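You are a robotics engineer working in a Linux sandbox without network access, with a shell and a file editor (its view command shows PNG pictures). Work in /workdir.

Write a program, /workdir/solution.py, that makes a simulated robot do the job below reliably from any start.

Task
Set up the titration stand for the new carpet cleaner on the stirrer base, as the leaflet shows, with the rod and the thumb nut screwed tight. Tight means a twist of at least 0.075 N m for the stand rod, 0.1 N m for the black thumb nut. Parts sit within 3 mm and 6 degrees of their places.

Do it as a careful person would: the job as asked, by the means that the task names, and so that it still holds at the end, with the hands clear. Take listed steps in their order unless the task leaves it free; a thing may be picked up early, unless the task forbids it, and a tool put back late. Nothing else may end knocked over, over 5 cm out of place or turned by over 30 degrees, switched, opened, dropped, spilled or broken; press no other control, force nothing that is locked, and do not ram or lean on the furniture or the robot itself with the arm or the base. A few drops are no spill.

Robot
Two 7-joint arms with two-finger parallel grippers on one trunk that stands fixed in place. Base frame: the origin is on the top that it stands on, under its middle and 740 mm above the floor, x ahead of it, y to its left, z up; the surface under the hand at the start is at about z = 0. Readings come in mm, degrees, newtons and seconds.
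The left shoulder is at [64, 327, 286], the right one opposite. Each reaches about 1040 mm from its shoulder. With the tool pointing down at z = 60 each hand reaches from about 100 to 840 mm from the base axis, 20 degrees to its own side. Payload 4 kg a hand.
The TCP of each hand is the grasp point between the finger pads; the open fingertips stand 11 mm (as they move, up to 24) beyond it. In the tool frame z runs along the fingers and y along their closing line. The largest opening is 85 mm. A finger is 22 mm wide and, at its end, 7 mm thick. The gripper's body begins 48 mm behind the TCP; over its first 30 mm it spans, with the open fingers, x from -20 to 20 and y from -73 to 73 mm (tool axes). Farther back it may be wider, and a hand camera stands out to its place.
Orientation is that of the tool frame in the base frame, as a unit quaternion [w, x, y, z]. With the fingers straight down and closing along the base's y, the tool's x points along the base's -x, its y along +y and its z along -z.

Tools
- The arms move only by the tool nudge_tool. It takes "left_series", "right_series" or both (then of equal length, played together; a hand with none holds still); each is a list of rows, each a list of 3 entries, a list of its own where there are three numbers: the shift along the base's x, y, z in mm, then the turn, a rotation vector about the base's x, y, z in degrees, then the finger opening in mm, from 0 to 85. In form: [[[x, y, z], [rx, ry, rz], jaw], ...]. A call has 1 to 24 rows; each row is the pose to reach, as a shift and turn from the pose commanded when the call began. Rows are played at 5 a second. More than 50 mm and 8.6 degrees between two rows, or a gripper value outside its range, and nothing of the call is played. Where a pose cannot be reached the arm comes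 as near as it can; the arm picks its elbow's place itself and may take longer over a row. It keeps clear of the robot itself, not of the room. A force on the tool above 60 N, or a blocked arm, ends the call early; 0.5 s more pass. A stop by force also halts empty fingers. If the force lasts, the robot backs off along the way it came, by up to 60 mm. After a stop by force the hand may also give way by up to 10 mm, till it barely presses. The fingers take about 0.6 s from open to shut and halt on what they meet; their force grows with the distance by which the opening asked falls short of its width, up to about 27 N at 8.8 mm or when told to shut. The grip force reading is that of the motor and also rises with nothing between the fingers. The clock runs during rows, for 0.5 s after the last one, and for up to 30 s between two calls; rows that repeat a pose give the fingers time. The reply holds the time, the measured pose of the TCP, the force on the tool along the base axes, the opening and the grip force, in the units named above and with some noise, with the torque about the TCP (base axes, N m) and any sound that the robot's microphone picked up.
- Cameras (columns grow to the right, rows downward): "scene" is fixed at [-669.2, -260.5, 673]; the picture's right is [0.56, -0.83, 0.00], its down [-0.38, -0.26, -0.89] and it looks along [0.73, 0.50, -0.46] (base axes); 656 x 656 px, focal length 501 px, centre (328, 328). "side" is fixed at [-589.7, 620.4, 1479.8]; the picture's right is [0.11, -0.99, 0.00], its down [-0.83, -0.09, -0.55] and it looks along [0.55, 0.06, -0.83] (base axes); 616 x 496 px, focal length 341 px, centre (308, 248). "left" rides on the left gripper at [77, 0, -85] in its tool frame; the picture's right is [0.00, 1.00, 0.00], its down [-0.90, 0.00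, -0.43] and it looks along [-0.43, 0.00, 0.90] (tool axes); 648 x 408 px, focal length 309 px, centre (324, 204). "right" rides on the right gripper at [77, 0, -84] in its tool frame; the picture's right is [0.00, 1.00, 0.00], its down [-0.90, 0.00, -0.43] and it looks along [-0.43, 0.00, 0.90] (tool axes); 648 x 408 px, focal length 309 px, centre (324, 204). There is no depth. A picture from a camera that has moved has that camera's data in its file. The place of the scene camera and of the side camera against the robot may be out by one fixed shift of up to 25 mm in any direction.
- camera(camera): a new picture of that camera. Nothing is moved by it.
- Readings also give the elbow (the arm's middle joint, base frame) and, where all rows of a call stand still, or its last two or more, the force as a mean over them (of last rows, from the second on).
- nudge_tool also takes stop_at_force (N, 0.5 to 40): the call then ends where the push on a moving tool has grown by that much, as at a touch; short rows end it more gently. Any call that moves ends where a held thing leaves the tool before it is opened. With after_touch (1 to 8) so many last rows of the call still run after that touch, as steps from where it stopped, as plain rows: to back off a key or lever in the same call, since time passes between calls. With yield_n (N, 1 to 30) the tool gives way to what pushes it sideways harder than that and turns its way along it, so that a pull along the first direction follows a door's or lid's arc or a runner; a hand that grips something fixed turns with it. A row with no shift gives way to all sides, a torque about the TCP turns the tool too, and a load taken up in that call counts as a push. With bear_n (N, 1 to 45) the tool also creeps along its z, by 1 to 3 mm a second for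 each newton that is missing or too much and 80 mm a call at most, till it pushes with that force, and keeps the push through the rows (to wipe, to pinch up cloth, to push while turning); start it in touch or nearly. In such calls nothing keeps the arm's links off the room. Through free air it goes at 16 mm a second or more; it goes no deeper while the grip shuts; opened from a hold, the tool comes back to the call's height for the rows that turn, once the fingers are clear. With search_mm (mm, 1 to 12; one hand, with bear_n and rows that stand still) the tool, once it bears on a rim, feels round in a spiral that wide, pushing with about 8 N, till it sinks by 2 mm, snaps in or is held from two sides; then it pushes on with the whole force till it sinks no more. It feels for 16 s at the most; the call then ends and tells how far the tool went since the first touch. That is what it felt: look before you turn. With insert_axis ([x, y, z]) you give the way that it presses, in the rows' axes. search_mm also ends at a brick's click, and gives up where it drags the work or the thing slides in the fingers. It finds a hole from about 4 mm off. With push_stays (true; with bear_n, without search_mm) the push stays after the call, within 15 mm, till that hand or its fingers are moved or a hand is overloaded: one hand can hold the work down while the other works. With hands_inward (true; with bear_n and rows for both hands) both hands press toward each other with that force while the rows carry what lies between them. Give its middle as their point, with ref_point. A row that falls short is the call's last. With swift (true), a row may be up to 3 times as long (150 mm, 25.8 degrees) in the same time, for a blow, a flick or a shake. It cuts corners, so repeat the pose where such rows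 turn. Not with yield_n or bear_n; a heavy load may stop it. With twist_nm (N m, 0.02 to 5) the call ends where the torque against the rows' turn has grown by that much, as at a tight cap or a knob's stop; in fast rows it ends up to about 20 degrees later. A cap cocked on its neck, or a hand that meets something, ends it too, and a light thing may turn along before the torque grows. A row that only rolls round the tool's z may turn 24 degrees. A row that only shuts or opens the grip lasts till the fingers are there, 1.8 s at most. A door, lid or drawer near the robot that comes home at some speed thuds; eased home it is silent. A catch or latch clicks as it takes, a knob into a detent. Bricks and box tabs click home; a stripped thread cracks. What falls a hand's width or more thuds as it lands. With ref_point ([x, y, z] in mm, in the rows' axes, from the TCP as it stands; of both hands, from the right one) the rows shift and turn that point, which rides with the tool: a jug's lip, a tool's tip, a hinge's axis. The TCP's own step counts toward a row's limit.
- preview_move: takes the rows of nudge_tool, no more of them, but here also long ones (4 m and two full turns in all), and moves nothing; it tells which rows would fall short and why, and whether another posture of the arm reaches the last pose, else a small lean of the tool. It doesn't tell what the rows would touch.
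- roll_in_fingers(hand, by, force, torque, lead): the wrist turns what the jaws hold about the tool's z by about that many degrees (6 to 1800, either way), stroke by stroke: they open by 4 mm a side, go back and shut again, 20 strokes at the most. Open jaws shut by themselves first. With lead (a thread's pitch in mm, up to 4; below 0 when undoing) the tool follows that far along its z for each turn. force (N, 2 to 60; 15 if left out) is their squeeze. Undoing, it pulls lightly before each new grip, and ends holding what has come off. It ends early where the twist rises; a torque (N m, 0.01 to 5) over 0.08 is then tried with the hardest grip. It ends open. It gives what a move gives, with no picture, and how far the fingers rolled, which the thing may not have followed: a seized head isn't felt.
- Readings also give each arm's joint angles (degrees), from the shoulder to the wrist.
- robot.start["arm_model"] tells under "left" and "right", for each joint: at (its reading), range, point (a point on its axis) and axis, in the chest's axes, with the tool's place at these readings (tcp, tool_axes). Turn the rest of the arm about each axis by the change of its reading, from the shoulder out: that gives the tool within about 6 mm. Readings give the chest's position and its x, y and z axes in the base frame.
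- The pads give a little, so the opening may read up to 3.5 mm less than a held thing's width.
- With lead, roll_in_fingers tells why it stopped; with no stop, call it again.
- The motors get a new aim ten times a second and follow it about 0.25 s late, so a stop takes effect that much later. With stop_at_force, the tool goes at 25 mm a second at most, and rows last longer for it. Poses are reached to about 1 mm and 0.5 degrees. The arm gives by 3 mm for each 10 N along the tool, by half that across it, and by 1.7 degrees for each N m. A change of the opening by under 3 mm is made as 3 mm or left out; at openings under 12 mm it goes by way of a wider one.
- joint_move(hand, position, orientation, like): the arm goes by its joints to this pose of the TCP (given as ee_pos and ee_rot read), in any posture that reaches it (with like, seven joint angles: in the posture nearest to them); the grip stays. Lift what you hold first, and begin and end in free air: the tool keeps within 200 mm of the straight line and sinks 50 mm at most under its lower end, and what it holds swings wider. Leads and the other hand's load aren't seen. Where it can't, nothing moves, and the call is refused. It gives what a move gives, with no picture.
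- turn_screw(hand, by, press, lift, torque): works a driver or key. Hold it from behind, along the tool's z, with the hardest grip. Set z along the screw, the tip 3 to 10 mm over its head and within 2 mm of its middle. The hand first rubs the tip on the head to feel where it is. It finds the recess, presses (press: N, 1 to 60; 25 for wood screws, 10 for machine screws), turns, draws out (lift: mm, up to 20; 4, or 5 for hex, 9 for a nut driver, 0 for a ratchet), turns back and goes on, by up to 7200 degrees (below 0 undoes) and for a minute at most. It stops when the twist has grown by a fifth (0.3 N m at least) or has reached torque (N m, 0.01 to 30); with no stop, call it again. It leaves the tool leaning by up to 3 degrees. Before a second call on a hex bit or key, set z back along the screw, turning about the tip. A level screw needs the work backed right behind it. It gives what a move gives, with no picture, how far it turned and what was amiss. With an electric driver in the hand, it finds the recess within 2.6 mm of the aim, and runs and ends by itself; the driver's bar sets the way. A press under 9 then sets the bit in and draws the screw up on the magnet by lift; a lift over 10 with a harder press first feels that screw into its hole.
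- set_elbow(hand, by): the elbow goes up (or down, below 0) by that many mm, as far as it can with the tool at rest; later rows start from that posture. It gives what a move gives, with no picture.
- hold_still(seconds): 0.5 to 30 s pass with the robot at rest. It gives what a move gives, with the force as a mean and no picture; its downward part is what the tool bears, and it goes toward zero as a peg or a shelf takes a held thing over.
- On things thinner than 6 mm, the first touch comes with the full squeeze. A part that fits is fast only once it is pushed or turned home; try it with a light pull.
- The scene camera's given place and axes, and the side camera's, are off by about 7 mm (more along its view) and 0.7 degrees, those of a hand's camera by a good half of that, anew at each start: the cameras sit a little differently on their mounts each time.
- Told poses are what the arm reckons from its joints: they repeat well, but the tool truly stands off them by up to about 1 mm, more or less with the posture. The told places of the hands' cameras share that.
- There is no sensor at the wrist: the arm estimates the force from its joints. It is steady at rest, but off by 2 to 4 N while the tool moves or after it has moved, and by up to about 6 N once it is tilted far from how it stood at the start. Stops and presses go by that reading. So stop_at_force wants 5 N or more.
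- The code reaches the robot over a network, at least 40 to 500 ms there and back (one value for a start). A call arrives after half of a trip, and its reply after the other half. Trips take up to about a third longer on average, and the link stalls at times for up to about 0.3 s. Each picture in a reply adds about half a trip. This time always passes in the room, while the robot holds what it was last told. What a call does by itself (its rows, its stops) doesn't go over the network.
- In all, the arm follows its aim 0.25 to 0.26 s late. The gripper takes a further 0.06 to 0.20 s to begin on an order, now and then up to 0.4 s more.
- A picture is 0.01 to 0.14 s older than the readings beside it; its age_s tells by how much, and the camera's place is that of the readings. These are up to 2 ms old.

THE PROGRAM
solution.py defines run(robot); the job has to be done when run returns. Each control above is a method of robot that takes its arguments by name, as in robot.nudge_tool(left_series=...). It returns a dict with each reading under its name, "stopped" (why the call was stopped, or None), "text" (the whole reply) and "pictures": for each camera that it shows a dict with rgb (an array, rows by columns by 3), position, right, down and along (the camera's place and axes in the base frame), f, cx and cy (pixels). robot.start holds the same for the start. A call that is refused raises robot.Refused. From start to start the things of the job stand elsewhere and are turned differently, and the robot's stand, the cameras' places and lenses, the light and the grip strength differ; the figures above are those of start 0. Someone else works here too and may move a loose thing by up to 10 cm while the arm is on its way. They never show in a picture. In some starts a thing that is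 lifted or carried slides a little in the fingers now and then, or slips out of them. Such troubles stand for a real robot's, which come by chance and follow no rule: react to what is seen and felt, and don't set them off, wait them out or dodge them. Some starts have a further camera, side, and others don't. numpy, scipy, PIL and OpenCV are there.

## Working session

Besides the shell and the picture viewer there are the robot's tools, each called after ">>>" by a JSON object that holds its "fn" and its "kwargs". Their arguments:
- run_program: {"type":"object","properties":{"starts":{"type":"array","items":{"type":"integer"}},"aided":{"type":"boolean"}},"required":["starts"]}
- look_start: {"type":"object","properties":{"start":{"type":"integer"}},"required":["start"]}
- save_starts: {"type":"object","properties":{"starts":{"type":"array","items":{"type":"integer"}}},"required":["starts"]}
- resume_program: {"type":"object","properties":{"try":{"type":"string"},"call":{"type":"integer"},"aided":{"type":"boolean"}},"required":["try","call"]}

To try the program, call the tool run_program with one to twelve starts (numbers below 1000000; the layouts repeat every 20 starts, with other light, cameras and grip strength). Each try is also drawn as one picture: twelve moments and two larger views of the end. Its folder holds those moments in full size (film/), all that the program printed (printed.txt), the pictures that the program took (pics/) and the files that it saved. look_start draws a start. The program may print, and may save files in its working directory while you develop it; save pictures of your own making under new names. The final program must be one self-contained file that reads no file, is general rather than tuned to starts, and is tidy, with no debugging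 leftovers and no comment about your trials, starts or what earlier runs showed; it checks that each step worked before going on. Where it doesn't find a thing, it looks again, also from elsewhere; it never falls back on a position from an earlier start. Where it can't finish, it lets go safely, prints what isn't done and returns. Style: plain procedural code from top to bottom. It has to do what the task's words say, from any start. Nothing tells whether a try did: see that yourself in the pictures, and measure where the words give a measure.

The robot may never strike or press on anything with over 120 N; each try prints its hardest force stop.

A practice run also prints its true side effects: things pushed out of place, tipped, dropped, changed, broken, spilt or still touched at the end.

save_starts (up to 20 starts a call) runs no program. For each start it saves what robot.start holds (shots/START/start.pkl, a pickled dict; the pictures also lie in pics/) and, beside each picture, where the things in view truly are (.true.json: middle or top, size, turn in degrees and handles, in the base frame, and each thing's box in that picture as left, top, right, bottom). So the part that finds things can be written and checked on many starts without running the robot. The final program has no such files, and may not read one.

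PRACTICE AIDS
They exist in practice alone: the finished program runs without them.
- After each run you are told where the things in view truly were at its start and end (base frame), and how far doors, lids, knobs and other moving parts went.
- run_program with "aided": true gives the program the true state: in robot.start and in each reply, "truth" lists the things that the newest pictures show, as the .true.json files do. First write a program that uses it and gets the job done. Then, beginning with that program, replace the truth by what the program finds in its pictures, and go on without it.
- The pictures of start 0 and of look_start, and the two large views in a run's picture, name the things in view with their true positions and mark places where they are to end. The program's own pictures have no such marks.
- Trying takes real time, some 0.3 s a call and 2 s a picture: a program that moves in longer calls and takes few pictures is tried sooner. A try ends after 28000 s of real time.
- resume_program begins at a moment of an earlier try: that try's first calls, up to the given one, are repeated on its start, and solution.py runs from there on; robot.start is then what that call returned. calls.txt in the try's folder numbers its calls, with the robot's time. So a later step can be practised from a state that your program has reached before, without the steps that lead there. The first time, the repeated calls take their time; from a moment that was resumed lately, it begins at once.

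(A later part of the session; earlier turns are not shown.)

>>> {"fn": "run_program", "kwargs": {"starts": [26,28,32,39,35,36], "aided": true}}

```text
start 26: the program ran to its end; ended at 2116 s after 1021 calls; force stops 0; side effects: none; picture: runs/029_start26/film.png
truly, at the start (base frame, mm): titration beaker middle [348.0, 436.0, 41.0], turned 48.0 degrees; large stir bar middle [582.0, 453.0, 4.0], turned -70.0 degrees; long red spacer middle [484.0, 510.0, 41.0], turned -90.0 degrees; short black spacer middle [668.0, 640.0, 25.0], turned 72.0 degrees; electrode head middle [580.0, 329.0, 10.0], turned 58.0 degrees; plug-head pH electrode middle [184.0, -35.0, 77.0], turned -135.0 degrees; temperature probe middle [148.0, -71.0, 78.0], turned -135.0 degrees; short burette middle [258.0, 32.0, 140.0], turned -135.0 degrees; burette arm middle [484.0, 278.0, 6.0], turned -116.0 degrees; burette funnel middle [219.0, 0.0, 98.0], turned -135.0 degrees; green cleaner vial middle [689.0, 347.0, 33.0], turned 78.0 degrees; yellow cleaner vial middle [710.0, 503.0, 33.0], turned -37.0 degrees; stand rod middle [290.0, 71.0, 98.0], turned -135.0 degrees; black thumb nut middle [493.0, 116.0, 10.0], turned 6.0 degrees; titration stirrer base middle [363.0, 210.0, 75.0], turned -135.0 degrees; leaflet middle [701.0, 113.0, 133.0], turned -135.0 degrees
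truly, at the end (base frame, mm): titration beaker middle [354.0, 219.0, 86.0], turned -135.0 degrees; long red spacer middle [417.0, 156.0, 86.0], turned -150.0 degrees; short black spacer middle [417.0, 156.0, 171.0], turned -1.0 degrees; electrode head middle [380.0, 192.0, 136.0], turned -135.0 degrees; plug-head pH electrode middle [357.0, 237.0, 129.0], turned -101.0 degrees; temperature probe middle [336.0, 216.0, 130.0], turned -76.0 degrees; short burette middle [112.0, 164.0, 8.0], turned 49.0 degrees; burette arm middle [484.0, 278.0, 6.0], turned -116.0 degrees; burette funnel middle [219.0, 0.0, 98.0], turned -135.0 degrees; green cleaner vial middle [689.0, 347.0, 33.0], turned 78.0 degrees; yellow cleaner vial middle [710.0, 503.0, 33.0], turned -37.0 degrees; stand rod middle [417.0, 156.0, 137.0], turned -178.0 degrees; black thumb nut middle [493.0, 116.0, 10.0], turned 6.0 degrees; tissue box middle [198.0, -389.0, 85.0], turned -123.0 degrees
truly, parts that move: light switch rocker turns from -7 (shut) to 7 (open) degrees: 7 at the start, 7 to 7 on the way, 7 at the end
['electrode head', 'green vial', 'thumb nut', 'funnel', 'burette', 'pH electrode']
stand rod: the left hand did not get where it was sent
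beaker: the beaker does not go down
electrode head: dropped
pH electrode: dropped
burette: dropped
burette: the left arm finds no free way
burette: the left arm finds no free way
burette: the fingers did not close on the burette
burette: the left hand did not get where it was sent
burette: the left hand did not get where it was sent
burette: the left hand did not get where it was sent
burette: the left hand did not get where it was sent
burette: the left hand did not get where it was sent
burette: the left hand did not get where it was sent
burette: the left hand did not get where it was sent
burette: the left hand did not get where it was sent
Stopped: the burette could not be set up.
Not done: burette, burette arm, thumb nut, funnel, yellow vial, green vial.

start 28: the program ran to its end; ended at 1190 s after 420 calls; force stops 0; side effects: none; picture: runs/029_start28/film.png
truly, at the start (base frame, mm): titration beaker middle [343.0, 226.0, 41.0], turned -93.0 degrees; long red spacer middle [401.0, 353.0, 41.0], turned 13.0 degrees; short black spacer middle [195.0, 235.0, 25.0], turned -173.0 degrees; electrode head middle [494.0, 176.0, 10.0], turned -159.0 degrees; plug-head pH electrode middle [42.0, -177.0, 77.0], turned -135.0 degrees; temperature probe middle [7.0, -212.0, 78.0], turned -135.0 degrees; short burette middle [116.0, -109.0, 140.0], turned -135.0 degrees; burette arm middle [420.0, 471.0, 6.0], turned -111.0 degrees; burette funnel middle [78.0, -141.0, 98.0], turned -135.0 degrees; green cleaner vial middle [597.0, 200.0, 33.0], turned -1.0 degrees; yellow cleaner vial middle [673.0, 278.0, 33.0], turned 119.0 degrees; stand rod middle [148.0, -71.0, 98.0], turned -135.0 degrees; black thumb nut middle [374.0, 18.0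, 10.0], turned 152.0 degrees; leaflet middle [545.0, -42.0, 133.0], turned -136.0 degrees; titration stirrer base middle [222.0, 68.0, 75.0], turned -135.0 degrees
truly, at the end (base frame, mm): titration beaker middle [378.0, 152.0, 41.0], turned -96.0 degrees; large stir bar middle [108.0, 3.0, 4.0], turned 48.0 degrees; long red spacer middle [401.0, 353.0, 41.0], turned 13.0 degrees; short black spacer middle [195.0, 235.0, 25.0], turned -173.0 degrees; electrode head middle [494.0, 176.0, 10.0], turned -159.0 degrees; plug-head pH electrode middle [42.0, -177.0, 77.0], turned -135.0 degrees; temperature probe middle [7.0, -212.0, 78.0], turned -135.0 degrees; short burette middle [116.0, -109.0, 140.0], turned -135.0 degrees; burette arm middle [420.0, 471.0, 6.0], turned -111.0 degrees; burette funnel middle [78.0, -141.0, 98.0], turned -135.0 degrees; green cleaner vial middle [597.0, 200.0, 33.0], turned -1.0 degrees; yellow cleaner vial middle [673.0, 278.0, 33.0], turned 119.0 degrees; stand rod middle [290.0, 219.0, 6.0], turned -171.0 degrees; black thumb nut middle [374.0, 18.0, 10.0], turned 152.0 degrees; leaflet middle [545.0, -42.0, 133.0], turned -136.0 degrees
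truly, parts that move: light switch rocker turns from -7 (shut) to 7 (open) degrees: 7 at the start, 7 to 7 on the way, 7 at the end
['burette', 'burette arm', 'stand rod', 'funnel', 'temperature probe', 'short black spacer']
stand rod: dropped
stand rod: the beaker is not where it was
stand rod: the stand rod is not where it was
stand rod: the stand rod is not where it was
stand rod: the stand rod is not where it was
stand rod: the stand rod is not where it was
stand rod: the stand rod is not where it was
stand rod: the stand rod is not where it was
stand rod: the stand rod is not where it was
stand rod: the stand rod is not where it was
stand rod: the stand rod is not where it was
stand rod: the stand rod is not where it was
Stopped: the stand rod could not be set up.
Not done: stand rod, long red spacer, beaker, stir bar, electrode head, temperature probe, pH electrode, short black spacer, burette, burette arm, thumb nut, funnel, yellow vial, green vial.

start 32: the program ran to its end; ended at 2806 s after 1152 calls; force stops 0; side effects: none; picture: runs/029_start32/film.png
truly, at the start (base frame, mm): titration beaker middle [583.0, 451.0, 41.0], turned 88.0 degrees; large stir bar middle [214.0, 183.0, 4.0], turned 158.0 degrees; long red spacer middle [535.0, 260.0, 41.0], turned 88.0 degrees; short black spacer middle [503.0, 522.0, 25.0], turned -96.0 degrees; electrode head middle [443.0, 394.0, 10.0], turned 144.0 degrees; plug-head pH electrode middle [184.0, -35.0, 77.0], turned -135.0 degrees; short burette middle [258.0, 32.0, 140.0], turned -135.0 degrees; burette arm middle [385.0, -12.0, 6.0], turned 64.0 degrees; burette funnel middle [219.0, 0.0, 98.0], turned -135.0 degrees; green cleaner vial middle [750.0, 396.0, 33.0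], turned -120.0 degrees; yellow cleaner vial middle [772.0, 545.0, 33.0], turned -153.0 degrees; stand rod middle [290.0, 71.0, 98.0], turned -135.0 degrees; black thumb nut middle [187.0, 120.0, 10.0], turned 174.0 degrees; titration stirrer base middle [363.0, 210.0, 75.0], turned -135.0 degrees; leaflet middle [656.0, 114.0, 133.0], turned -139.0 degrees
truly, at the end (base frame, mm): titration beaker middle [355.0, 220.0, 86.0], turned -136.0 degrees; large stir bar middle [355.0, 219.0, 53.0], turned 44.0 degrees; long red spacer middle [417.0, 157.0, 86.0], turned 9.0 degrees; short black spacer middle [417.0, 157.0, 171.0], turned -156.0 degrees; electrode head middle [381.0, 194.0, 136.0], turned -136.0 degrees; plug-head pH electrode middle [359.0, 237.0, 129.0], turned 44.0 degrees; temperature probe middle [337.0, 217.0, 130.0], turned 146.0 degrees; short burette middle [370.0, 204.0, 192.0], turned -136.0 degrees; burette arm middle [392.0, 184.0, 201.0], turned 44.0 degrees; burette funnel middle [366.0, 208.0, 278.0], turned -44.0 degrees; green cleaner vial middle [365.0, 292.0, 78.0], turned -135.0 degrees; yellow cleaner vial middle [283.0, 210.0, 78.0], turned -130.0 degrees; stand rod middle [417.0, 156.0, 137.0], turned -55.0 degrees; black thumb nut middle [417.0, 156.0, 217.0], turned 78.0 degrees; tissue box middle [198.0, -389.0, 85.0], turned -123.0 degrees
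truly, parts that move: light switch rocker turns from -7 (shut) to 7 (open) degrees: 7 at the start, 7 to 7 on the way, 7 at the end
['funnel', 'beaker', 'temperature probe', 'yellow vial', 'long red spacer', 'green vial']
long red spacer: dropped
beaker: dropped
temperature probe: dropped
burette: the burette has shifted
burette arm: the right hand did not get where it was sent
funnel: dropped
funnel: the funnel was not found
yellow vial: dropped
green vial: dropped
The titration stand is set up.

start 39: the program crashed; ended at 2489 s after 1018 calls; force stops 0; side effects: none; picture: runs/029_start39/film.png
truly, at the start (base frame, mm): titration beaker middle [542.0, 649.0, 41.0], turned 154.0 degrees; large stir bar middle [318.0, 415.0, 4.0], turned -179.0 degrees; long red spacer middle [798.0, 292.0, 41.0], turned -1.0 degrees; short black spacer middle [631.0, 518.0, 25.0], turned 140.0 degrees; electrode head middle [646.0, 338.0, 10.0], turned 3.0 degrees; plug-head pH electrode middle [184.0, -35.0, 77.0], turned -135.0 degrees; temperature probe middle [149.0, -71.0, 78.0], turned -135.0 degrees; short burette middle [258.0, 32.0, 140.0], turned -135.0 degrees; burette arm middle [425.0, 382.0, 6.0], turned -55.0 degrees; burette funnel middle [219.0, 0.0, 98.0], turned -135.0 degrees; green cleaner vial middle [836.0, 355.0, 33.0], turned 110.0 degrees; yellow cleaner vial middle [467.0, 469.0, 33.0], turned -120.0 degrees; stand rod middle [290.0, 71.0, 98.0], turned -135.0 degrees; black thumb nut middle [447.0, 74.0, 10.0], turned 132.0 degrees; titration stirrer base middle [363.0, 210.0, 75.0], turned -135.0 degrees; leaflet middle [649.0, 64.0, 133.0], turned -134.0 degrees
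truly, at the end (base frame, mm): titration beaker middle [354.0, 220.0, 86.0], turned -135.0 degrees; large stir bar middle [353.0, 220.0, 53.0], turned -135.0 degrees; long red spacer middle [417.0, 155.0, 86.0], turned 0.0 degrees; short black spacer middle [417.0, 155.0, 171.0], turned 95.0 degrees; electrode head middle [381.0, 192.0, 136.0], turned -135.0 degrees; plug-head pH electrode middle [359.0, 234.0, 129.0], turned 45.0 degrees; temperature probe middle [337.0, 215.0, 130.0], turned 72.0 degrees; short burette middle [370.0, 203.0, 192.0], turned -135.0 degrees; burette arm middle [393.0, 180.0, 201.0], turned -136.0 degrees; burette funnel middle [368.0, 207.0, 278.0], turned -105.0 degrees; green cleaner vial middle [514.0, 328.0, 13.0], turned 142.0 degrees; yellow cleaner vial middle [283.0, 208.0, 78.0], turned -135.0 degrees; stand rod middle [417.0, 156.0, 137.0], turned -157.0 degrees; black thumb nut middle [417.0, 156.0, 217.0], turned 54.0 degrees; titration stirrer base middle [363.0, 210.0, 75.0], turned -135.0 degrees; leaflet middle [649.0, 64.0, 133.0], turned -134.0 degrees
truly, parts that move: light switch rocker turns from -7 (shut) to 7 (open) degrees: 7 at the start, 7 to 7 on the way, 7 at the end
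['short black spacer', 'electrode head', 'green vial', 'beaker', 'temperature probe', 'stand rod']
stand rod: dropped
beaker: dropped
electrode head: dropped
temperature probe: dropped
short black spacer: dropped
green vial: dropped
Traceback (most recent call last):
  File "solution.py", line 1731, in run
    _run(robot)
    ~~~~^^^^^^^
  File "solution.py", line 1682, in run
    install(to_do[0])
    ~~~~~~~^^^^^^^^^^
  File "solution.py", line 1650, in install
    recover()
    ~~~~~~~^^
  File "solution.py", line 1619, in recover
    look_for(lost[0])
    ~~~~~~~~^^^^^^^^^
  File "solution.py", line 1229, in look_for
    if not (views and is_near(name, views, 230) and look_closely(name)):
                      ~~~~~~~^^^^^^^^^^^^^^^^^^
  File "solution.py", line 1217, in is_near
    return find(name, views, middle_of(name), reach, fallen=True)
  File "solution.py", line 1064, in find
    pose = turned_to_mark(name, pose, views)
  File "solution.py", line 1033, in turned_to_mark
    score = score + weight * evidence(views, colour, points[None], weights)[0, index.reshape(len(turns), -1)].mean(1)
                             ~~~~~~~~~~~~~~~~~~~~~~~~~~~~~~~~~~~~~~~~~~~~~~^^^^^^^^^^^^^^^^^^^^^^^^^^^^^^^^^^
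IndexError: too many indices for array: array is 1-dimensional, but 2 were indexed

start 35: the program ran to its end; ended at 220 s after 102 calls; force stops 0; side effects: none; picture: runs/029_start35/film.png
truly, at the start (base frame, mm): titration beaker middle [387.0, 145.0, 41.0], turned -57.0 degrees; long red spacer middle [514.0, 316.0, 41.0], turned 73.0 degrees; short black spacer middle [653.0, 326.0, 25.0], turned 143.0 degrees; electrode head middle [393.0, 429.0, 10.0], turned -145.0 degrees; plug-head pH electrode middle [42.0, -177.0, 77.0], turned -135.0 degrees; temperature probe middle [7.0, -212.0, 78.0], turned -135.0 degrees; short burette middle [116.0, -109.0, 140.0], turned -135.0 degrees; burette arm middle [304.0, 258.0, 6.0], turned 139.0 degrees; burette funnel middle [78.0, -141.0, 98.0], turned -135.0 degrees; green cleaner vial middle [626.0, 421.0, 33.0], turned -123.0 degrees; yellow cleaner vial middle [476.0, 100.0, 33.0], turned 19.0 degrees; stand rod middle [149.0, -71.0, 98.0], turned -135.0 degrees; black thumb nut middle [368.0, 6.0, 10.0], turned 125.0 degrees; leaflet middle [548.0, -30.0, 133.0], turned -137.0 degrees; titration stirrer base middle [222.0, 68.0, 75.0], turned -135.0 degrees
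truly, at the end (base frame, mm): titration beaker middle [387.0, 145.0, 41.0], turned -57.0 degrees; long red spacer middle [514.0, 316.0, 41.0], turned 73.0 degrees; short black spacer middle [653.0, 326.0, 25.0], turned 143.0 degrees; electrode head middle [393.0, 429.0, 10.0], turned -145.0 degrees; plug-head pH electrode middle [42.0, -177.0, 77.0], turned -135.0 degrees; temperature probe middle [7.0, -212.0, 78.0], turned -135.0 degrees; short burette middle [116.0, -109.0, 140.0], turned -135.0 degrees; burette arm middle [304.0, 258.0, 6.0], turned 139.0 degrees; burette funnel middle [78.0, -141.0, 98.0], turned -135.0 degrees; green cleaner vial middle [626.0, 421.0, 33.0], turned -123.0 degrees; yellow cleaner vial middle [476.0, 100.0, 33.0], turned 19.0 degrees; stand rod middle [168.0, -219.0, 92.0], turned -145.0 degrees; black thumb nut middle [368.0, 6.0, 10.0], turned 125.0 degrees; titration stirrer base middle [222.0, 68.0, 75.0], turned -135.0 degrees; tissue box middle [57.0, -530.0, 85.0], turned -123.0 degrees; leaflet middle [548.0, -30.0, 133.0], turned -137.0 degrees
truly, parts that move: light switch rocker turns from -7 (shut) to 7 (open) degrees: 7 at the start, 7 to 7 on the way, 7 at the end
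['long red spacer', 'stir bar', 'stand rod', 'burette arm', 'green vial', 'beaker']
stand rod: dropped
stand rod: the left arm finds no free way
stand rod: the left arm finds no free way
stand rod: the left arm finds no free way
stand rod: the left arm finds no free way
stand rod: the left arm finds no free way
stand rod: the left arm finds no free way
stand rod: the left arm finds no free way
stand rod: the left arm finds no free way
stand rod: the left arm finds no free way
stand rod: the left arm finds no free way
stand rod: the left arm finds no free way
Stopped: the stand rod could not be set up.
Not done: stand rod, long red spacer, beaker, stir bar, electrode head, temperature probe, pH electrode, short black spacer, burette, burette arm, thumb nut, funnel, yellow vial, green vial, drawing the hands back (the left arm finds no free way).

start 36: the program ran to its end; ended at 3639 s after 1655 calls; force stops 0; side effects: ti beaker broken; picture: runs/029_start36/film.png
truly, at the start (base frame, mm): titration beaker middle [500.0, 365.0, 41.0], turned -85.0 degrees; large stir bar middle [362.0, 323.0, 4.0], turned -166.0 degrees; long red spacer middle [137.0, 224.0, 41.0], turned 55.0 degrees; short black spacer middle [402.0, 105.0, 25.0], turned -146.0 degrees; electrode head middle [426.0, 212.0, 10.0], turned -171.0 degrees; plug-head pH electrode middle [42.0, -177.0, 77.0], turned -135.0 degrees; temperature probe middle [7.0, -212.0, 78.0], turned -135.0 degrees; short burette middle [116.0, -109.0, 140.0], turned -135.0 degrees; burette arm middle [599.0, 277.0, 6.0], turned -110.0 degrees; burette funnel middle [78.0, -141.0, 98.0], turned -135.0 degrees; green cleaner vial middle [164.0, 280.0, 33.0], turned 177.0 degrees; yellow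 cleaner vial middle [676.0, 308.0, 33.0], turned 161.0 degrees; stand rod middle [149.0, -71.0, 98.0], turned -135.0 degrees; black thumb nut middle [322.0, 148.0, 10.0], turned -153.0 degrees; leaflet middle [559.0, -29.0, 133.0], turned -135.0 degrees; titration stirrer base middle [222.0, 68.0, 75.0], turned -135.0 degrees
truly, at the end (base frame, mm): titration beaker middle [6649.0, 6649.0, -60700.0], turned -148.0 degrees; long red spacer middle [275.0, 15.0, 86.0], turned 74.0 degrees; short black spacer middle [402.0, 105.0, 25.0], turned -146.0 degrees; electrode head middle [426.0, 212.0, 10.0], turned -171.0 degrees; plug-head pH electrode middle [42.0, -177.0, 77.0], turned -135.0 degrees; temperature probe middle [7.0, -212.0, 78.0], turned -135.0 degrees; short burette middle [116.0, -109.0, 140.0], turned -135.0 degrees; burette arm middle [599.0, 277.0, 6.0], turned -110.0 degrees; burette funnel middle [78.0, -141.0, 98.0], turned -135.0 degrees; green cleaner vial middle [164.0, 280.0, 33.0], turned 177.0 degrees; yellow cleaner vial middle [676.0, 308.0, 33.0], turned 161.0 degrees; stand rod middle [276.0, 14.0, 137.0], turned 144.0 degrees; black thumb nut middle [322.0, 148.0, 10.0], turned -153.0 degrees
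truly, parts that move: light switch rocker turns from -7 (shut) to 7 (open) degrees: 7 at the start, 7 to 7 on the way, 7 at the end
['stand rod', 'long red spacer', 'green vial', 'stir bar', 'beaker', 'burette']
stand rod: dropped
long red spacer: dropped
beaker: dropped
beaker: not found: beaker
beaker: not found: beaker
beaker: not found: beaker
beaker: not found: beaker
beaker: not found: beaker
beaker: not found: beaker
beaker: not found: beaker
beaker: not found: beaker
beaker: not found: beaker
beaker: not found: beaker
beaker: not found: beaker
Stopped: the beaker could not be set up.
Not done: beaker, stir bar, electrode head, temperature probe, pH electrode, short black spacer, burette, burette arm, thumb nut, funnel, yellow vial, green vial.
```

```bash
cd /workdir; grep -v "^left_\|^right_\|^chest\|   down \|    stand" runs/029_start26/log.txt | cut -c1-210 | awk '($1>160 && $1<760) || $1>1400' | grep -v "^$" | head -130
```

```text
 168.5 calibrate left 15 0.88 err [ 0.7 -0.1 -0.2] yaw -0 tilt 0 [-2.4  0.4 -5.   0.1 -0.1 -0. ]
 168.5 calibrate right 8 0.90 err [-0.5 -0.6 -0.3] yaw -0 tilt 0 [-1.8  4.9  1.8  0.3 -0.  -0.3]
 168.5     find rack  0.70 0.81 err [0.8 0.2 0. ] yaw 0 tilt 0
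 168.5     find leaflet  0.80 0.69 err [ 0.8 -2.   0. ] yaw 0 tilt 0
 168.5     find electrode head  0.89 0.94 err [-0.2  0.1  0. ] yaw -0 tilt 0
 168.5     find burette arm  0.76 0.87 err [-0.4  0.3  0. ] yaw 0 tilt 0
 168.5     find long red spacer  0.67 0.96 err [-0.2  0.4  0. ] yaw 90 tilt 0
 168.5     find yellow vial  0.91 0.91 err [0.6 0.4 0. ] yaw -1 tilt 0
 168.5     find green vial  0.85 0.92 err [-0.2 -0.1  0. ] yaw 4 tilt 0
 168.5     find short black spacer  0.63 0.94 err [0.6 0.5 0. ] yaw -72 tilt 0
 168.5     find thumb nut  0.79 0.96 err [-0.1  0.2  0. ] yaw -6 tilt 0
 168.5     find beaker  0.90 0.80 err [0.3 0.3 0. ] yaw -1 tilt 0
 168.5     find stir bar  0.78 0.96 err [0.  0.9 0. ] yaw 1 tilt 0
 168.5 plan stand rod left tilt 0.0 cost 1.9 (0, 137) 30 [0. 0.]
 208.4     recognise stand rod 0.75 err [ 0.2 -0.4  0. ] yaw 0 tilt 0
 210.9     recognise stand rod 0.80 err [-0.1 -0.5  0. ] yaw 0 tilt 0
 218.5     hold stand rod 0.35 op 12.2 [-0. -0.  0.] err [-1.1 -0.5  0. ] yaw 0 tilt 1
 220.6   arrival left 16.109779436604683 0.279883975192943 stopped in row 6 (left hand): the held thing left the tool; the commanded pose is now the measured one time_s: 220.6
 220.6 TROUBLE stand rod the left hand did not get where it was sent
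 261.2     recognise stand rod 0.81 err [-0.3  0.1  0. ] yaw 1 tilt 0
 298.1     recognise stand rod 0.87 err [-0.1  0.1  0. ] yaw 1 tilt 0
 298.1 plan stand rod left tilt 0.0 cost 1.9 (0, 137) 30 [0. 0.]
 317.6     recognise stand rod 0.77 err [-0.5 -0.1  0. ] yaw 1 tilt 0
 320.2     recognise stand rod 0.83 err [0.1 0.5 0. ] yaw 1 tilt 0
 328.3     hold stand rod 0.72 op 12.2 [ 0.  -0.2  0. ] err [0.1 0.7 0. ] yaw 1 tilt 0
 331.8     hold stand rod 0.80 op 12.2 [-0.   0.4  0.6] err [ 0.8 -0.2  0.7] yaw 1 tilt 0
 337.9     hold stand rod 0.74 op 12.2 [ 0.  -0.8  0.3] err [0.4 0.2 1. ] yaw 1 tilt 0
 354.8 SEAT stand rod err [  0.4  -0.5 -83. ] yaw 1 tilt 0
 356.0     recognise stand rod 0.83 err [-0.1 -0.2  0.2] yaw 0 tilt 0
 356.0 screw stand rod left 1.3249505507193113
 363.9     recognise stand rod 0.92 err [ 0.1 -0.8 -0.8] yaw 0 tilt 0
 565.9   screwed stand rod -0.8 14 the twist at the wrist rose to the torque asked for 42.0 [-0.21, 0.21, -0.12]
 568.5     recognise stand rod 0.93 err [ 0.1 -0.6 -0.8] yaw 43 tilt 0
 568.5 plan long red spacer left tilt -24.0 cost 6.1 (0, 68) 41.5 [0. 0.]
 580.8     recognise long red spacer 0.82 err [-0.3  0.4  0. ] yaw 90 tilt 0
 583.4     recognise long red spacer 0.79 err [0.1 0.4 0. ] yaw 90 tilt 0
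 589.6     hold long red spacer 0.75 op 23.9 [0.  0.1 0. ] err [0.1 0.3 0. ] yaw 90 tilt 0
 592.9     hold long red spacer 0.74 op 23.9 [ 0.  -0.1 -0.4] err [ 0.2 -0.2 -1.1] yaw 90 tilt 0
 599.0     hold long red spacer 0.49 op 23.9 [ 0.  -0.   3.7] err [-0.3 -1.7  3.4] yaw 90 tilt 0
 630.0 SEAT long red spacer err [  -0.6   -1.4 -201. ] yaw 90 tilt 0
 631.3     recognise long red spacer 0.77 err [0.1 0.4 0. ] yaw 90 tilt 0
 631.3 plan beaker left tilt 0.0 cost 1.7 (0, 70) 78 [0. 0.]
 642.2     recognise beaker 0.91 err [0.1 0.4 0. ] yaw -0 tilt 0
 644.8     recognise beaker 0.94 err [0.2 0.5 0. ] yaw -0 tilt 0
 650.9     hold beaker 0.87 op 59.7 [0.  1.1 0. ] err [0.3 0.8 0. ] yaw -1 tilt 0
 654.3     hold beaker 0.76 op 59.7 [0.  0.1 0.1] err [-0.5  0.5  0.3] yaw -0 tilt 0
 665.6     hold beaker 0.35 op 59.3 [-0. -0. -0.] err [ 1.6 -1.   9.1] yaw -1 tilt 5
 677.5     hold beaker 0.35 op 59.3 [-0. -0.  0.] err [ 2.1 -0.5  8.5] yaw -1 tilt 5
1432.3     find electrode head  0.91 0.97 err [-0.2 -0.6  0. ] yaw -0 tilt 0
1469.5     find electrode head  0.83 0.98 err [ 0.2 -0.6  0. ] yaw -0 tilt 0
1469.5 plan electrode head right tilt -12.0 cost 2.9 (26, 10) 76 [0. 0.]
1474.8     recognise electrode head 0.97 err [ 0.2 -0.4  0. ] yaw -0 tilt 0
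1477.6     recognise electrode head 0.96 err [ 0.6 -0.5  0. ] yaw -0 tilt 0
1483.7     hold electrode head 0.94 op 58.1 [ 0.  -0.1  0. ] err [ 0.5 -0.5 -0.1] yaw -0 tilt 0
1487.3     hold electrode head 0.93 op 58.1 [-0.   0.4  0.2] err [0.5 0.1 0. ] yaw 0 tilt 0
1500.4     hold electrode head 0.45 op 58.1 [-0.   0.5  1.6] err [ 1.3 -1.   1.7] yaw 0 tilt 0
1521.4 SEAT electrode head err [   1.8   -1.8 -121. ] yaw 0 tilt 0
1522.6     recognise electrode head 0.89 err [-0.3 -0.4  0. ] yaw 0 tilt 0
1522.6 plan temperature probe left tilt 0.0 cost 2.0 (0, 108) 32 [0. 0.]
1544.7     recognise temperature probe 0.89 err [-0.4 -0.5  0. ] yaw 0 tilt 0
1547.2     recognise temperature probe 0.86 err [-0.4 -0.4  0. ] yaw 0 tilt 0
1554.1     hold temperature probe 0.69 op 13.7 [ 0.  -0.8  0. ] err [-0.6 -0.4  0. ] yaw 0 tilt 0
1557.6     hold temperature probe 0.76 op 13.7 [-0.  -0.4 -0.4] err [-0.2 -1.1 -0. ] yaw 0 tilt 0
1564.8     hold temperature probe 0.78 op 13.7 [ 0.   0.6 -0.8] err [-1.3  0.5 -1.2] yaw -0 tilt 0
1564.8     recognise electrode head 0.84 err [-0.1 -0.1  0. ] yaw 0 tilt 0
1584.0 SEAT temperature probe err [  -0.8    1.3 -101. ] yaw 0 tilt 0
1585.2     recognise temperature probe 0.85 err [0.2 0.5 0. ] yaw 0 tilt 0
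1585.2 plan pH electrode left tilt 0.0 cost 2.1 (0, 112) 35.6 [0. 0.]
1593.0     recognise pH electrode 0.86 err [-0.1 -0.6  0. ] yaw 0 tilt 0
1595.5     recognise pH electrode 0.84 err [-0.3 -0.9  0. ] yaw 0 tilt 0
1602.3     hold pH electrode 0.70 op 17.1 [-0.  -1.3  0. ] err [-0.2 -1.5 -0. ] yaw 0 tilt 1
1605.9     hold pH electrode 0.62 op 17.1 [-0.  -0.1 -0. ] err [-0.3 -0.4  0.4] yaw 0 tilt 1
1611.9 DROP pH electrode 140.0 [146.7 144.8 264.2] None None
1611.9 TROUBLE pH electrode dropped
1657.5     find pH electrode lying 0.98 0.81 err [-49.8  45.8  10.4] yaw -45 tilt 88
1657.5     find pH electrode lying 0.98 0.63 err [ 46.5 -47.8  12.3] yaw 130 tilt 88
1657.5     find pH electrode lying 0.79 0.65 err [-41.5  38.   11.5] yaw -45 tilt 88
1657.5     find pH electrode lying 0.79 0.44 err [ 56.  -54.6  10.8] yaw 135 tilt 88
1695.5     find pH electrode lying 1.01 0.78 err [-49.5  46.1  10. ] yaw -45 tilt 88
1695.5     find pH electrode lying 1.01 0.48 err [ 51.1 -44.7  10.1] yaw 137 tilt 88
1695.5     find pH electrode lying 0.79 0.63 err [-56.   51.9  10. ] yaw -45 tilt 88
1695.5     find pH electrode lying 0.79 0.43 err [ 42.  -38.3  15.9] yaw -43 tilt 88
1695.5 plan pH electrode left tilt 84.0 cost 7.8 (0, 110) 35.6 [-15. -15.]
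1720.6     recognise pH electrode 0.70 err [-49.2  45.8  10. ] yaw -45 tilt 88
1723.4     recognise pH electrode 0.84 err [-49.6  45.3  10. ] yaw -45 tilt 88
1729.5     hold pH electrode 0.86 op 17.5 [ 0.   0.7 -0. ] err [-49.2  44.8  10. ] yaw -55 tilt 88
1733.1     hold pH electrode 0.80 op 17.5 [ 0.   0.3 -0. ] err [-49.7  45.    9.5] yaw -55 tilt 88
1751.2     hold pH electrode 0.58 op 17.1 [-0.   0.3 -0.5] err [-0.4 -0.9  0.2] yaw -4 tilt 0
1751.2     recognise electrode head nan err [-0.1 -0.1  0. ] yaw 0 tilt 0
1770.6 SEAT pH electrode err [  -0.4   -0.8 -105. ] yaw -4 tilt 0
1771.8     recognise pH electrode 0.64 err [-1.4 -4.3  0. ] yaw -4 tilt 0
1771.8 plan short black spacer left tilt 0.0 cost 4.2 (0, 36) 41.5 [0. 0.]
1781.2     recognise short black spacer 0.90 err [0.3 0.2 0. ] yaw -72 tilt 0
1784.0     recognise short black spacer 0.82 err [0.7 0.2 0. ] yaw -72 tilt 0
1790.4     hold short black spacer 0.74 op 23.9 [-0.   0.4  0. ] err [-0.  -0.2  0. ] yaw -72 tilt 0
1793.9     hold short black spacer 0.78 op 23.9 [ 0.  -0.3  0.3] err [0.4 0.  0.4] yaw -72 tilt 0
1799.2     hold short black spacer 0.64 op 23.2 [ 0.  -1.1  1. ] err [ 0.9 -0.6  0.7] yaw -60 tilt 0
1799.2     recognise electrode head 0.73 err [0.1 0.6 0. ] yaw 0 tilt 0
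1818.1 SEAT short black spacer err [   0.3   -1.1 -101. ] yaw -60 tilt 0
1819.3     recognise short black spacer 0.82 err [0.4 0.4 0. ] yaw -59 tilt 0
1819.3 plan burette left tilt 0.0 cost 0.9 (0, 146) 30 [0. 0.]
1824.6     recognise burette 0.89 err [-0.2  0.3  0. ] yaw 0 tilt 0
1827.1     recognise burette 0.83 err [-0.1  0.   0. ] yaw 1 tilt 0
1833.8     hold burette 0.82 op 12.2 [ 0.  -0.8  0. ] err [ 0.4 -0.4  0. ] yaw 0 tilt 0
1836.9     hold burette 0.76 op 12.2 [-0.  -0.1 -0.2] err [ 0.1  0.1 -0. ] yaw -0 tilt 0
1841.2 DROP burette 200.0 [119.8 186.1 357.9] None None
1841.2 TROUBLE burette dropped
1903.7     find burette lying 1.01 0.72 err [ 62.1 -48.7  17.5] yaw -2 tilt 90
1903.7     find burette lying 1.01 0.51 err [-63.   55.   17.1] yaw 2 tilt 90
1903.7     find burette lying 0.79 0.39 err [-9.2 10.4 22. ] yaw -165 tilt 90
1903.7     find burette lying 0.79 0.28 err [125.5 -88.9  17. ] yaw -176 tilt 90
1960.1     find burette lying 1.00 0.74 err [ 62.2 -48.2  17.6] yaw -1 tilt 90
1960.1     find burette lying 1.00 0.48 err [-63.2  55.1  22.4] yaw -155 tilt 90
1960.1 plan burette left tilt 36.0 cost 15.3 (0, 157) 20 [30.  0.]
1977.4     recognise burette 0.69 err [ 61.3 -48.4  17.6] yaw -1 tilt 90
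1980.3     recognise burette 0.72 err [ 61.6 -48.4  17.6] yaw -1 tilt 90
1986.7     hold burette 0.79 op 11.0 [ 0.  -0.4 -0. ] err [ 62.  -47.9  17.6] yaw -1 tilt 90
1990.3     hold burette 0.77 op 11.0 [ 0.   0.2 -0.3] err [ 61.7 -47.9  17.2] yaw -1 tilt 90
1990.3 TROUBLE burette the left arm finds no free way
2017.8 plan burette left tilt 36.0 cost 17.1 (0, 157) 30 [30.  0.]
2022.0     recognise burette 0.69 err [ 61.  -48.1  17.6] yaw -1 tilt 90
2024.8     recognise burette 0.72 err [ 61.6 -48.2  17.6] yaw -1 tilt 90
2031.3     hold burette 0.75 op 11.0 [-0.  -0.4 -0. ] err [ 62.  -47.6  17.6] yaw 0 tilt 90
2034.9     hold burette 0.77 op 11.0 [-0.   0.4 -0.3] err [ 62.2 -48.   17.8] yaw -1 tilt 90
2034.9 TROUBLE burette the left arm finds no free way
2062.4 plan burette left tilt 36.0 cost 20.0 (0, 157) 30 [30.  0.]
2066.5     recognise burette 0.66 err [ 61.3 -47.5  23.6] yaw 4 tilt 93
2069.5     recognise burette 0.69 err [ 61.3 -47.5  23.6] yaw 4 tilt 93
2076.3 TROUBLE burette the fingers did not close on the burette
2084.8 plan burette left tilt 36.0 cost 21.8 (0, 157) 30 [30.  0.]
```

```bash
cd /workdir; cut -c1-330 runs/029_start26/log.txt | awk '/^ *[0-9]/{t=$1} t>2060' | head -40; echo; grep -n "arrival" -A1 runs/029_start32/log.txt | cut -c1-420;  grep -B6 -A3 "TROUBLE burette\|not found" runs/029_start32/log.txt | grep -v "^left_\|^right_" | cut -c1-200; grep twist runs/029_*/log.txt | grep -v screwed
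```

```text
2062.4 plan burette left tilt 36.0 cost 20.0 (0, 157) 30 [30.  0.]
2066.5     recognise burette 0.66 err [ 61.3 -47.5  23.6] yaw 4 tilt 93
2069.5     recognise burette 0.69 err [ 61.3 -47.5  23.6] yaw 4 tilt 93
2076.3 TROUBLE burette the fingers did not close on the burette
2084.8 plan burette left tilt 36.0 cost 21.8 (0, 157) 30 [30.  0.]
2086.6   arrival left 8.894451691488813 0.17363400198759957 None time_s: 2086.6
left_ee_pos: [-17.4, 276.6, 215.8]
left_ee_rot: [0.157, 0.836, -0.305, 0.428]
left_ft_force: [0.4, 0.6, 0.5]
left_mean force: [0.41, 0.57, 0.47]
left_ft_torque: [0.13, 0.19, -0.48]
left_opening: 30.0
left_grasp_force: 0.1
left_joint angles: [-114.6, 30.3, 59.4, 134.1, 6.9, 74.2, -143.5]
left_elbow: [-38.0, 523.9, 645.9]
right_ee_pos: [303.7, -215.8, 399.2]
right_ee_rot: [0.0, 0.976,
2086.6 TROUBLE burette the left hand did not get where it was sent
2087.5 plan burette left tilt 36.0 cost 24.8 (0, 157) 30 [30.  0.]
2089.3   arrival left 170.0000294117621 0.0 None time_s: 2089.3
left_ee_pos: [-17.4, 276.5, 215.8]
left_ee_rot: [0.157, 0.836, -0.305, 0.428]
left_ft_force: [0.4, 0.6, 0.4]
left_mean force: [0.42, 0.6, 0.46]
left_ft_torque: [0.14, 0.19, -0.47]
left_opening: 30.0
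left_grasp_force: 0.1
left_joint angles: [-114.6, 30.3, 59.4, 134.1, 6.9, 74.2, -143.5]
left_elbow: [-38.0, 523.9, 645.9]
right_ee_pos: [303.7, -215.7, 399.2]
right_ee_rot: [0.0, 0.976, 
2089.3 TROUBLE burette the left hand did not get where it was sent
2090.2 plan burette left tilt 36.0 cost 27.8 (0, 157) 30 [30.  0.]
2092.0   arrival left 169.99999999999997 0.0 None time_s: 2092.0
left_ee_pos: [-17.4, 276.5, 215.8]
left_ee_rot: [0.157, 0.836, -0.305, 0.428]
left_ft_force: [0.4, 0.5, 0.5]
left_mean force: [0.4, 0.6, 0.46]
left_ft_torque: [0.15, 0.2, -0.47]
left_opening: 30.0

184:1465.7   arrival right 4.304011006607379 0.31175396605551914 None time_s: 1465.7
185-left_ee_pos: [-46.6, 579.1, 399.2]
1358.1 SEAT burette err [  0.9  -0.  -63. ] yaw 1 tilt 0
1359.5     recognise burette 0.87 err [1.2 0.  0. ] yaw 1 tilt 0
1393.5     recognise burette 0.81 err [0.3 0.5 0. ] yaw 1 tilt 0
1393.5   twist burette 4 6.3 err [0.3 0.5 0. ] yaw 7 tilt 0
1393.5 plan burette left tilt 0.0 cost 0.8 (0, 146) 30 [0. 0.]
1404.8     recognise burette 0.84 err [1.  0.3 0. ] yaw -0 tilt 0
1404.8 TROUBLE burette the burette has shifted
1404.8 plan burette arm right tilt -6.0 cost 2.7 (0, 6) 48 [0. 0.]
1421.3     recognise burette arm 0.94 err [ 0.1 -0.   0. ] yaw 0 tilt 0
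1424.7     recognise burette arm 0.89 err [0.  0.2 0. ] yaw 0 tilt 0
--
1465.7 TROUBLE burette arm the right hand did not get where it was sent
1501.5     down 1.1 [0. 0.] lag [-0.1  0.1] [0.6 0.4] [-0.4, 2.1, 0.1] stopped in row 24 (right hand): the force on the tool change
1504.8 plan burette arm left tilt 0.0 cost 2.8 (0, 6) 48 [0. 0.]
1523.9     recognise burette arm 0.89 err [0.7 0.8 0. ] yaw 0 tilt 0
--
2054.9     find funnel lying 0.91 0.21 err [ -1.2 -15.   23.7] yaw -147 tilt 67
2054.9     find funnel lying 0.91 0.28 err [-19.1  18.7  23.7] yaw 53 tilt 67
2054.9     find funnel lying 0.86 0.16 err [-25.3  22.7  23.8] yaw 26 tilt 67
2054.9     find funnel lying 0.86 0.19 err [-19.  -20.8  23.7] yaw -150 tilt 67
2054.9     find funnel lying 0.73 0.21 err [-12.4 -32.5  23.7] yaw -131 tilt 67
2054.9     find funnel lying 0.73 0.15 err [-33.4   4.   23.7] yaw 53 tilt 67
2054.9 TROUBLE funnel the funnel was not found
2091.9     find funnel lying 0.95 0.27 err [-27.8  -5.7  24. ] yaw 123 tilt 67
2091.9     find funnel lying 0.95 0.79 err [21.9 -0.6 23.8] yaw -70 tilt 67
2091.9     find funnel lying 0.94 0.30 err [-25.9  29.4  24.8] yaw 15 tilt 67
runs/029_start32/log.txt:1393.5   twist burette 4 6.3 err [0.3 0.5 0. ] yaw 7 tilt 0
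runs/029_start32/log.txt:2520.0   twist yellow vial 4 3.7 err [0.2 0.3 0. ] yaw -2 tilt 0
runs/029_start32/log.txt:2798.3   twist green vial 4 -1.2 err [-0.3  0.6  0. ] yaw -1 tilt 0
runs/029_start39/log.txt:1775.8   twist burette 4 3.7 err [ 0.7 -0.4  0. ] yaw 4 tilt 0
runs/029_start39/log.txt:2305.8   twist yellow vial 4 -0.0 err [0.  0.1 0. ] yaw 0 tilt 0
```

```bash
cd /workdir; cut -c1-200 runs/029_start28/log.txt | awk '/^ *[0-9]/{t=$1} t>230' | head -24; echo; cut -c1-200 runs/029_start35/log.txt | awk '/^ *[0-9]/{t=$1} t>190' | head -12;  grep -A12 "DROP stand" runs/029_start39/log.txt runs/029_start36/log.txt | cut -c10-200; grep -h DROP runs/029_*/log.txt
```

```text
 236.4     hold stand rod 0.69 op 11.9 [0.  0.7 0. ] err [-0.3  0.1  0. ] yaw -0 tilt 0
 240.5     hold stand rod 0.92 op 11.9 [-0.  -0.5 -0.6] err [-0.3 -0.9 -0.8] yaw -0 tilt 0
 249.9 DROP stand rod 200.0 [258.5 309.1 349.7] None None
 249.9 TROUBLE stand rod dropped
 278.9     find stand rod  0.42 0.13 err [-256.2   -5.8    2. ] yaw 171 tilt 90
 278.9     find stand rod  0.41 0.32 err [36.1 27.2  2. ] yaw 171 tilt 90
 278.9     find stand rod  0.40 0.14 err [-10.2  75.1   2. ] yaw 171 tilt 90
 278.9     find stand rod lying 1.02 0.53 err [ 18.7 -88.9   8. ] yaw -89 tilt 90
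 278.9     find stand rod lying 1.02 0.61 err [-17.7  89.5  11. ] yaw -89 tilt 90
 278.9     find stand rod lying 0.98 0.49 err [-11.1  99.6   9.3] yaw -91 tilt 90
 278.9     find stand rod lying 0.98 0.54 err [ 12.6 -64.4   8. ] yaw -91 tilt 90
 278.9     find stand rod lying 0.95 0.54 err [ 12.6 -64.3   8. ] yaw -91 tilt 90
 278.9     find stand rod lying 0.95 0.45 err [-12.2 114.9  11.3] yaw -92 tilt 90
 319.0     find stand rod lying 1.01 0.38 err [ 15.  -89.2  10.7] yaw 90 tilt 90
 319.0     find stand rod lying 1.01 0.46 err [-8.8 90.6  8.7] yaw -92 tilt 90
 319.0     find stand rod lying 0.97 0.39 err [ 10.4 -65.2   8. ] yaw -92 tilt 90
 319.0     find stand rod lying 0.97 0.40 err [-11.9 114.8   9.4] yaw -92 tilt 90
 319.0     find stand rod lying 0.94 0.38 err [-6.5 74.6  8.5] yaw -92 tilt 90
 319.0     find stand rod lying 0.94 0.35 err [  19.  -106.2    8. ] yaw -89 tilt 90
 319.0 plan stand rod left tilt 84.0 cost 14.0 (0, 145) 20 [15.  0.]
 330.7 TROUBLE stand rod the beaker is not where it was
 369.6     find beaker  1.16 0.91 err [ 0.8 -0.1  0. ] yaw -0 tilt 0
 407.4     find beaker  0.86 0.83 err [ 0.6 -0.2  0. ] yaw 0 tilt 0
 407.4 plan stand rod left tilt -84.0 cost 7.7 (0, 105) 30 [  0. -15.]

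 199.1     recognise stand rod 0.74 err [0.1 1.7 0. ] yaw 0 tilt 0
 201.4     recognise stand rod 0.79 err [-0.6  0.8  0. ] yaw 0 tilt 0
 208.9     hold stand rod 0.65 op 12.0 [ 0.  -0.5  0. ] err [-0.1  0.6 -0. ] yaw 0 tilt 0
 212.2     hold stand rod 0.79 op 12.0 [0.  0.1 0.1] err [-0.   0.6 -0.1] yaw 0 tilt 0
 218.3 DROP stand rod 140.0 [ 165.7 -221.4  289.2] None None
 218.3 TROUBLE stand rod dropped
 220.0 TROUBLE stand rod the left arm finds no free way
 220.0 TROUBLE stand rod the left arm finds no free way
 220.0 TROUBLE stand rod the left arm finds no free way
 220.0 TROUBLE stand rod the left arm finds no free way
 220.0 TROUBLE stand rod the left arm finds no free way
 220.0 TROUBLE stand rod the left arm finds no free way
start39/log.txt: 241.2 DROP stand rod 100.0 [133.5 167.9 250.1] None None
start39/log.txt- 241.2 TROUBLE stand rod dropped
start39/log.txt- 303.0     find stand rod  0.68 0.92 err [-0.2  0.5  0. ] yaw 143 tilt 0
start39/log.txt- 303.0     find stand rod lying 0.77 0.71 err [  91.9 -114.3    7.7] yaw -172 tilt 0
start39/log.txt- 303.0     find stand rod lying 0.77 0.58 err [ -32.4 -238.8    6. ] yaw -172 tilt 0
start39/log.txt- 303.0     find stand rod lying 0.77 0.61 err [157.1 -49.5   6. ] yaw 8 tilt 0
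start39/log.txt- 303.0     find stand rod lying 0.77 0.71 err [  28.3 -177.8    7.7] yaw 8 tilt 0
start39/log.txt- 303.0     find stand rod lying 0.75 0.80 err [ 101.2 -104.7    8.8] yaw -172 tilt 0
start39/log.txt- 303.0     find stand rod lying 0.75 0.62 err [ -26.7 -233.1    6. ] yaw -172 tilt 0
start39/log.txt- 336.5     find stand rod  0.62 0.94 err [0.1 0.6 0. ] yaw 143 tilt 0
start39/log.txt- 336.5 plan stand rod right tilt 0.0 cost 2.4 (0, 137) 30 [0. 0.]
start39/log.txt- 348.8     recognise stand rod 0.89 err [0.2 0.6 0. ] yaw 143 tilt 0
start39/log.txt- 352.0     recognise stand rod 0.83 err [-0.   0.7  0. ] yaw 143 tilt 0

start36/log.txt: 237.8 DROP stand rod 140.0 [407.6 479.7 289.6] None None
start36/log.txt- 237.8 TROUBLE stand rod dropped
start36/log.txt- 264.3     find stand rod  0.68 0.88 err [-0.1 -0.4  0. ] yaw 145 tilt 0
start36/log.txt- 264.3     find stand rod lying 0.62 0.07 err [  40.4 -305.5    6. ] yaw -124 tilt 0
start36/log.txt- 264.3     find stand rod lying 0.62 0.08 err [  28.9 -114.7    6. ] yaw 62 tilt 0
start36/log.txt- 300.9     find stand rod  0.52 0.88 err [ 0.2 -0.5  0. ] yaw 145 tilt 0
start36/log.txt- 300.9 plan stand rod left tilt 0.0 cost 1.8 (0, 137) 30 [0. 0.]
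start36/log.txt- 311.9     recognise stand rod 0.92 err [-0.4 -0.6  0. ] yaw 145 tilt 0
start36/log.txt- 314.7     recognise stand rod 0.91 err [-0.5 -0.7  0. ] yaw 145 tilt 0
start36/log.txt- 322.7     hold stand rod 0.77 op 12.0 [-0.   0.9  0. ] err [-0.4 -0.6  0. ] yaw 145 tilt 0
start36/log.txt- 326.2     hold stand rod 0.69 op 12.0 [ 0.  -0.4  0.8] err [-0.5 -1.   0.7] yaw 145 tilt 0
start36/log.txt- 332.4     hold stand rod 0.79 op 12.0 [-0.   0.5  0.6] err [-1.2  1.8  1.7] yaw 145 tilt 0
start36/log.txt- 332.4     stand 0.86 [0.1 0.1] -0.01
1387.0 DROP electrode head 100.0 [147.1 136.6 122.2] None None
1611.9 DROP pH electrode 140.0 [146.7 144.8 264.2] None None
1841.2 DROP burette 200.0 [119.8 186.1 357.9] None None
 249.9 DROP stand rod 200.0 [258.5 309.1 349.7] None None
 519.9 DROP long red spacer 100.0 [588.  293.2 178.2] None None
 689.3 DROP beaker 100.0 [655.9 350.3 176. ] None None
1038.3 DROP temperature probe 140.0 [515.4 325.7 259.5] None None
1893.8 DROP funnel 200.0 [451.9 348.5 256.2] None None
2343.8 DROP yellow vial 200.0 [541.3 332.2 259.9] None None
2604.9 DROP green vial 200.0 [499.6 363.  260.9] None None
 218.3 DROP stand rod 140.0 [ 165.7 -221.4  289.2] None None
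 237.8 DROP stand rod 140.0 [407.6 479.7 289.6] None None
 608.8 DROP long red spacer 100.0 [375.3 420.2 178.9] None None
 779.1 DROP beaker 200.0 [439.6 418.7 276.3] None None
 241.2 DROP stand rod 100.0 [133.5 167.9 250.1] None None
 724.1 DROP beaker 100.0 [150.2 102.3 176. ] None None
1030.7 DROP electrode head 100.0 [537.9 318.7 123.7] None None
1334.1 DROP temperature probe 200.0 [574.4 303.9 319.7] None None
1571.8 DROP short black spacer 200.0 [578.6 352.8 247.6] None None
2452.5 DROP green vial 140.0 [561.9 361.  199.8] None None
```

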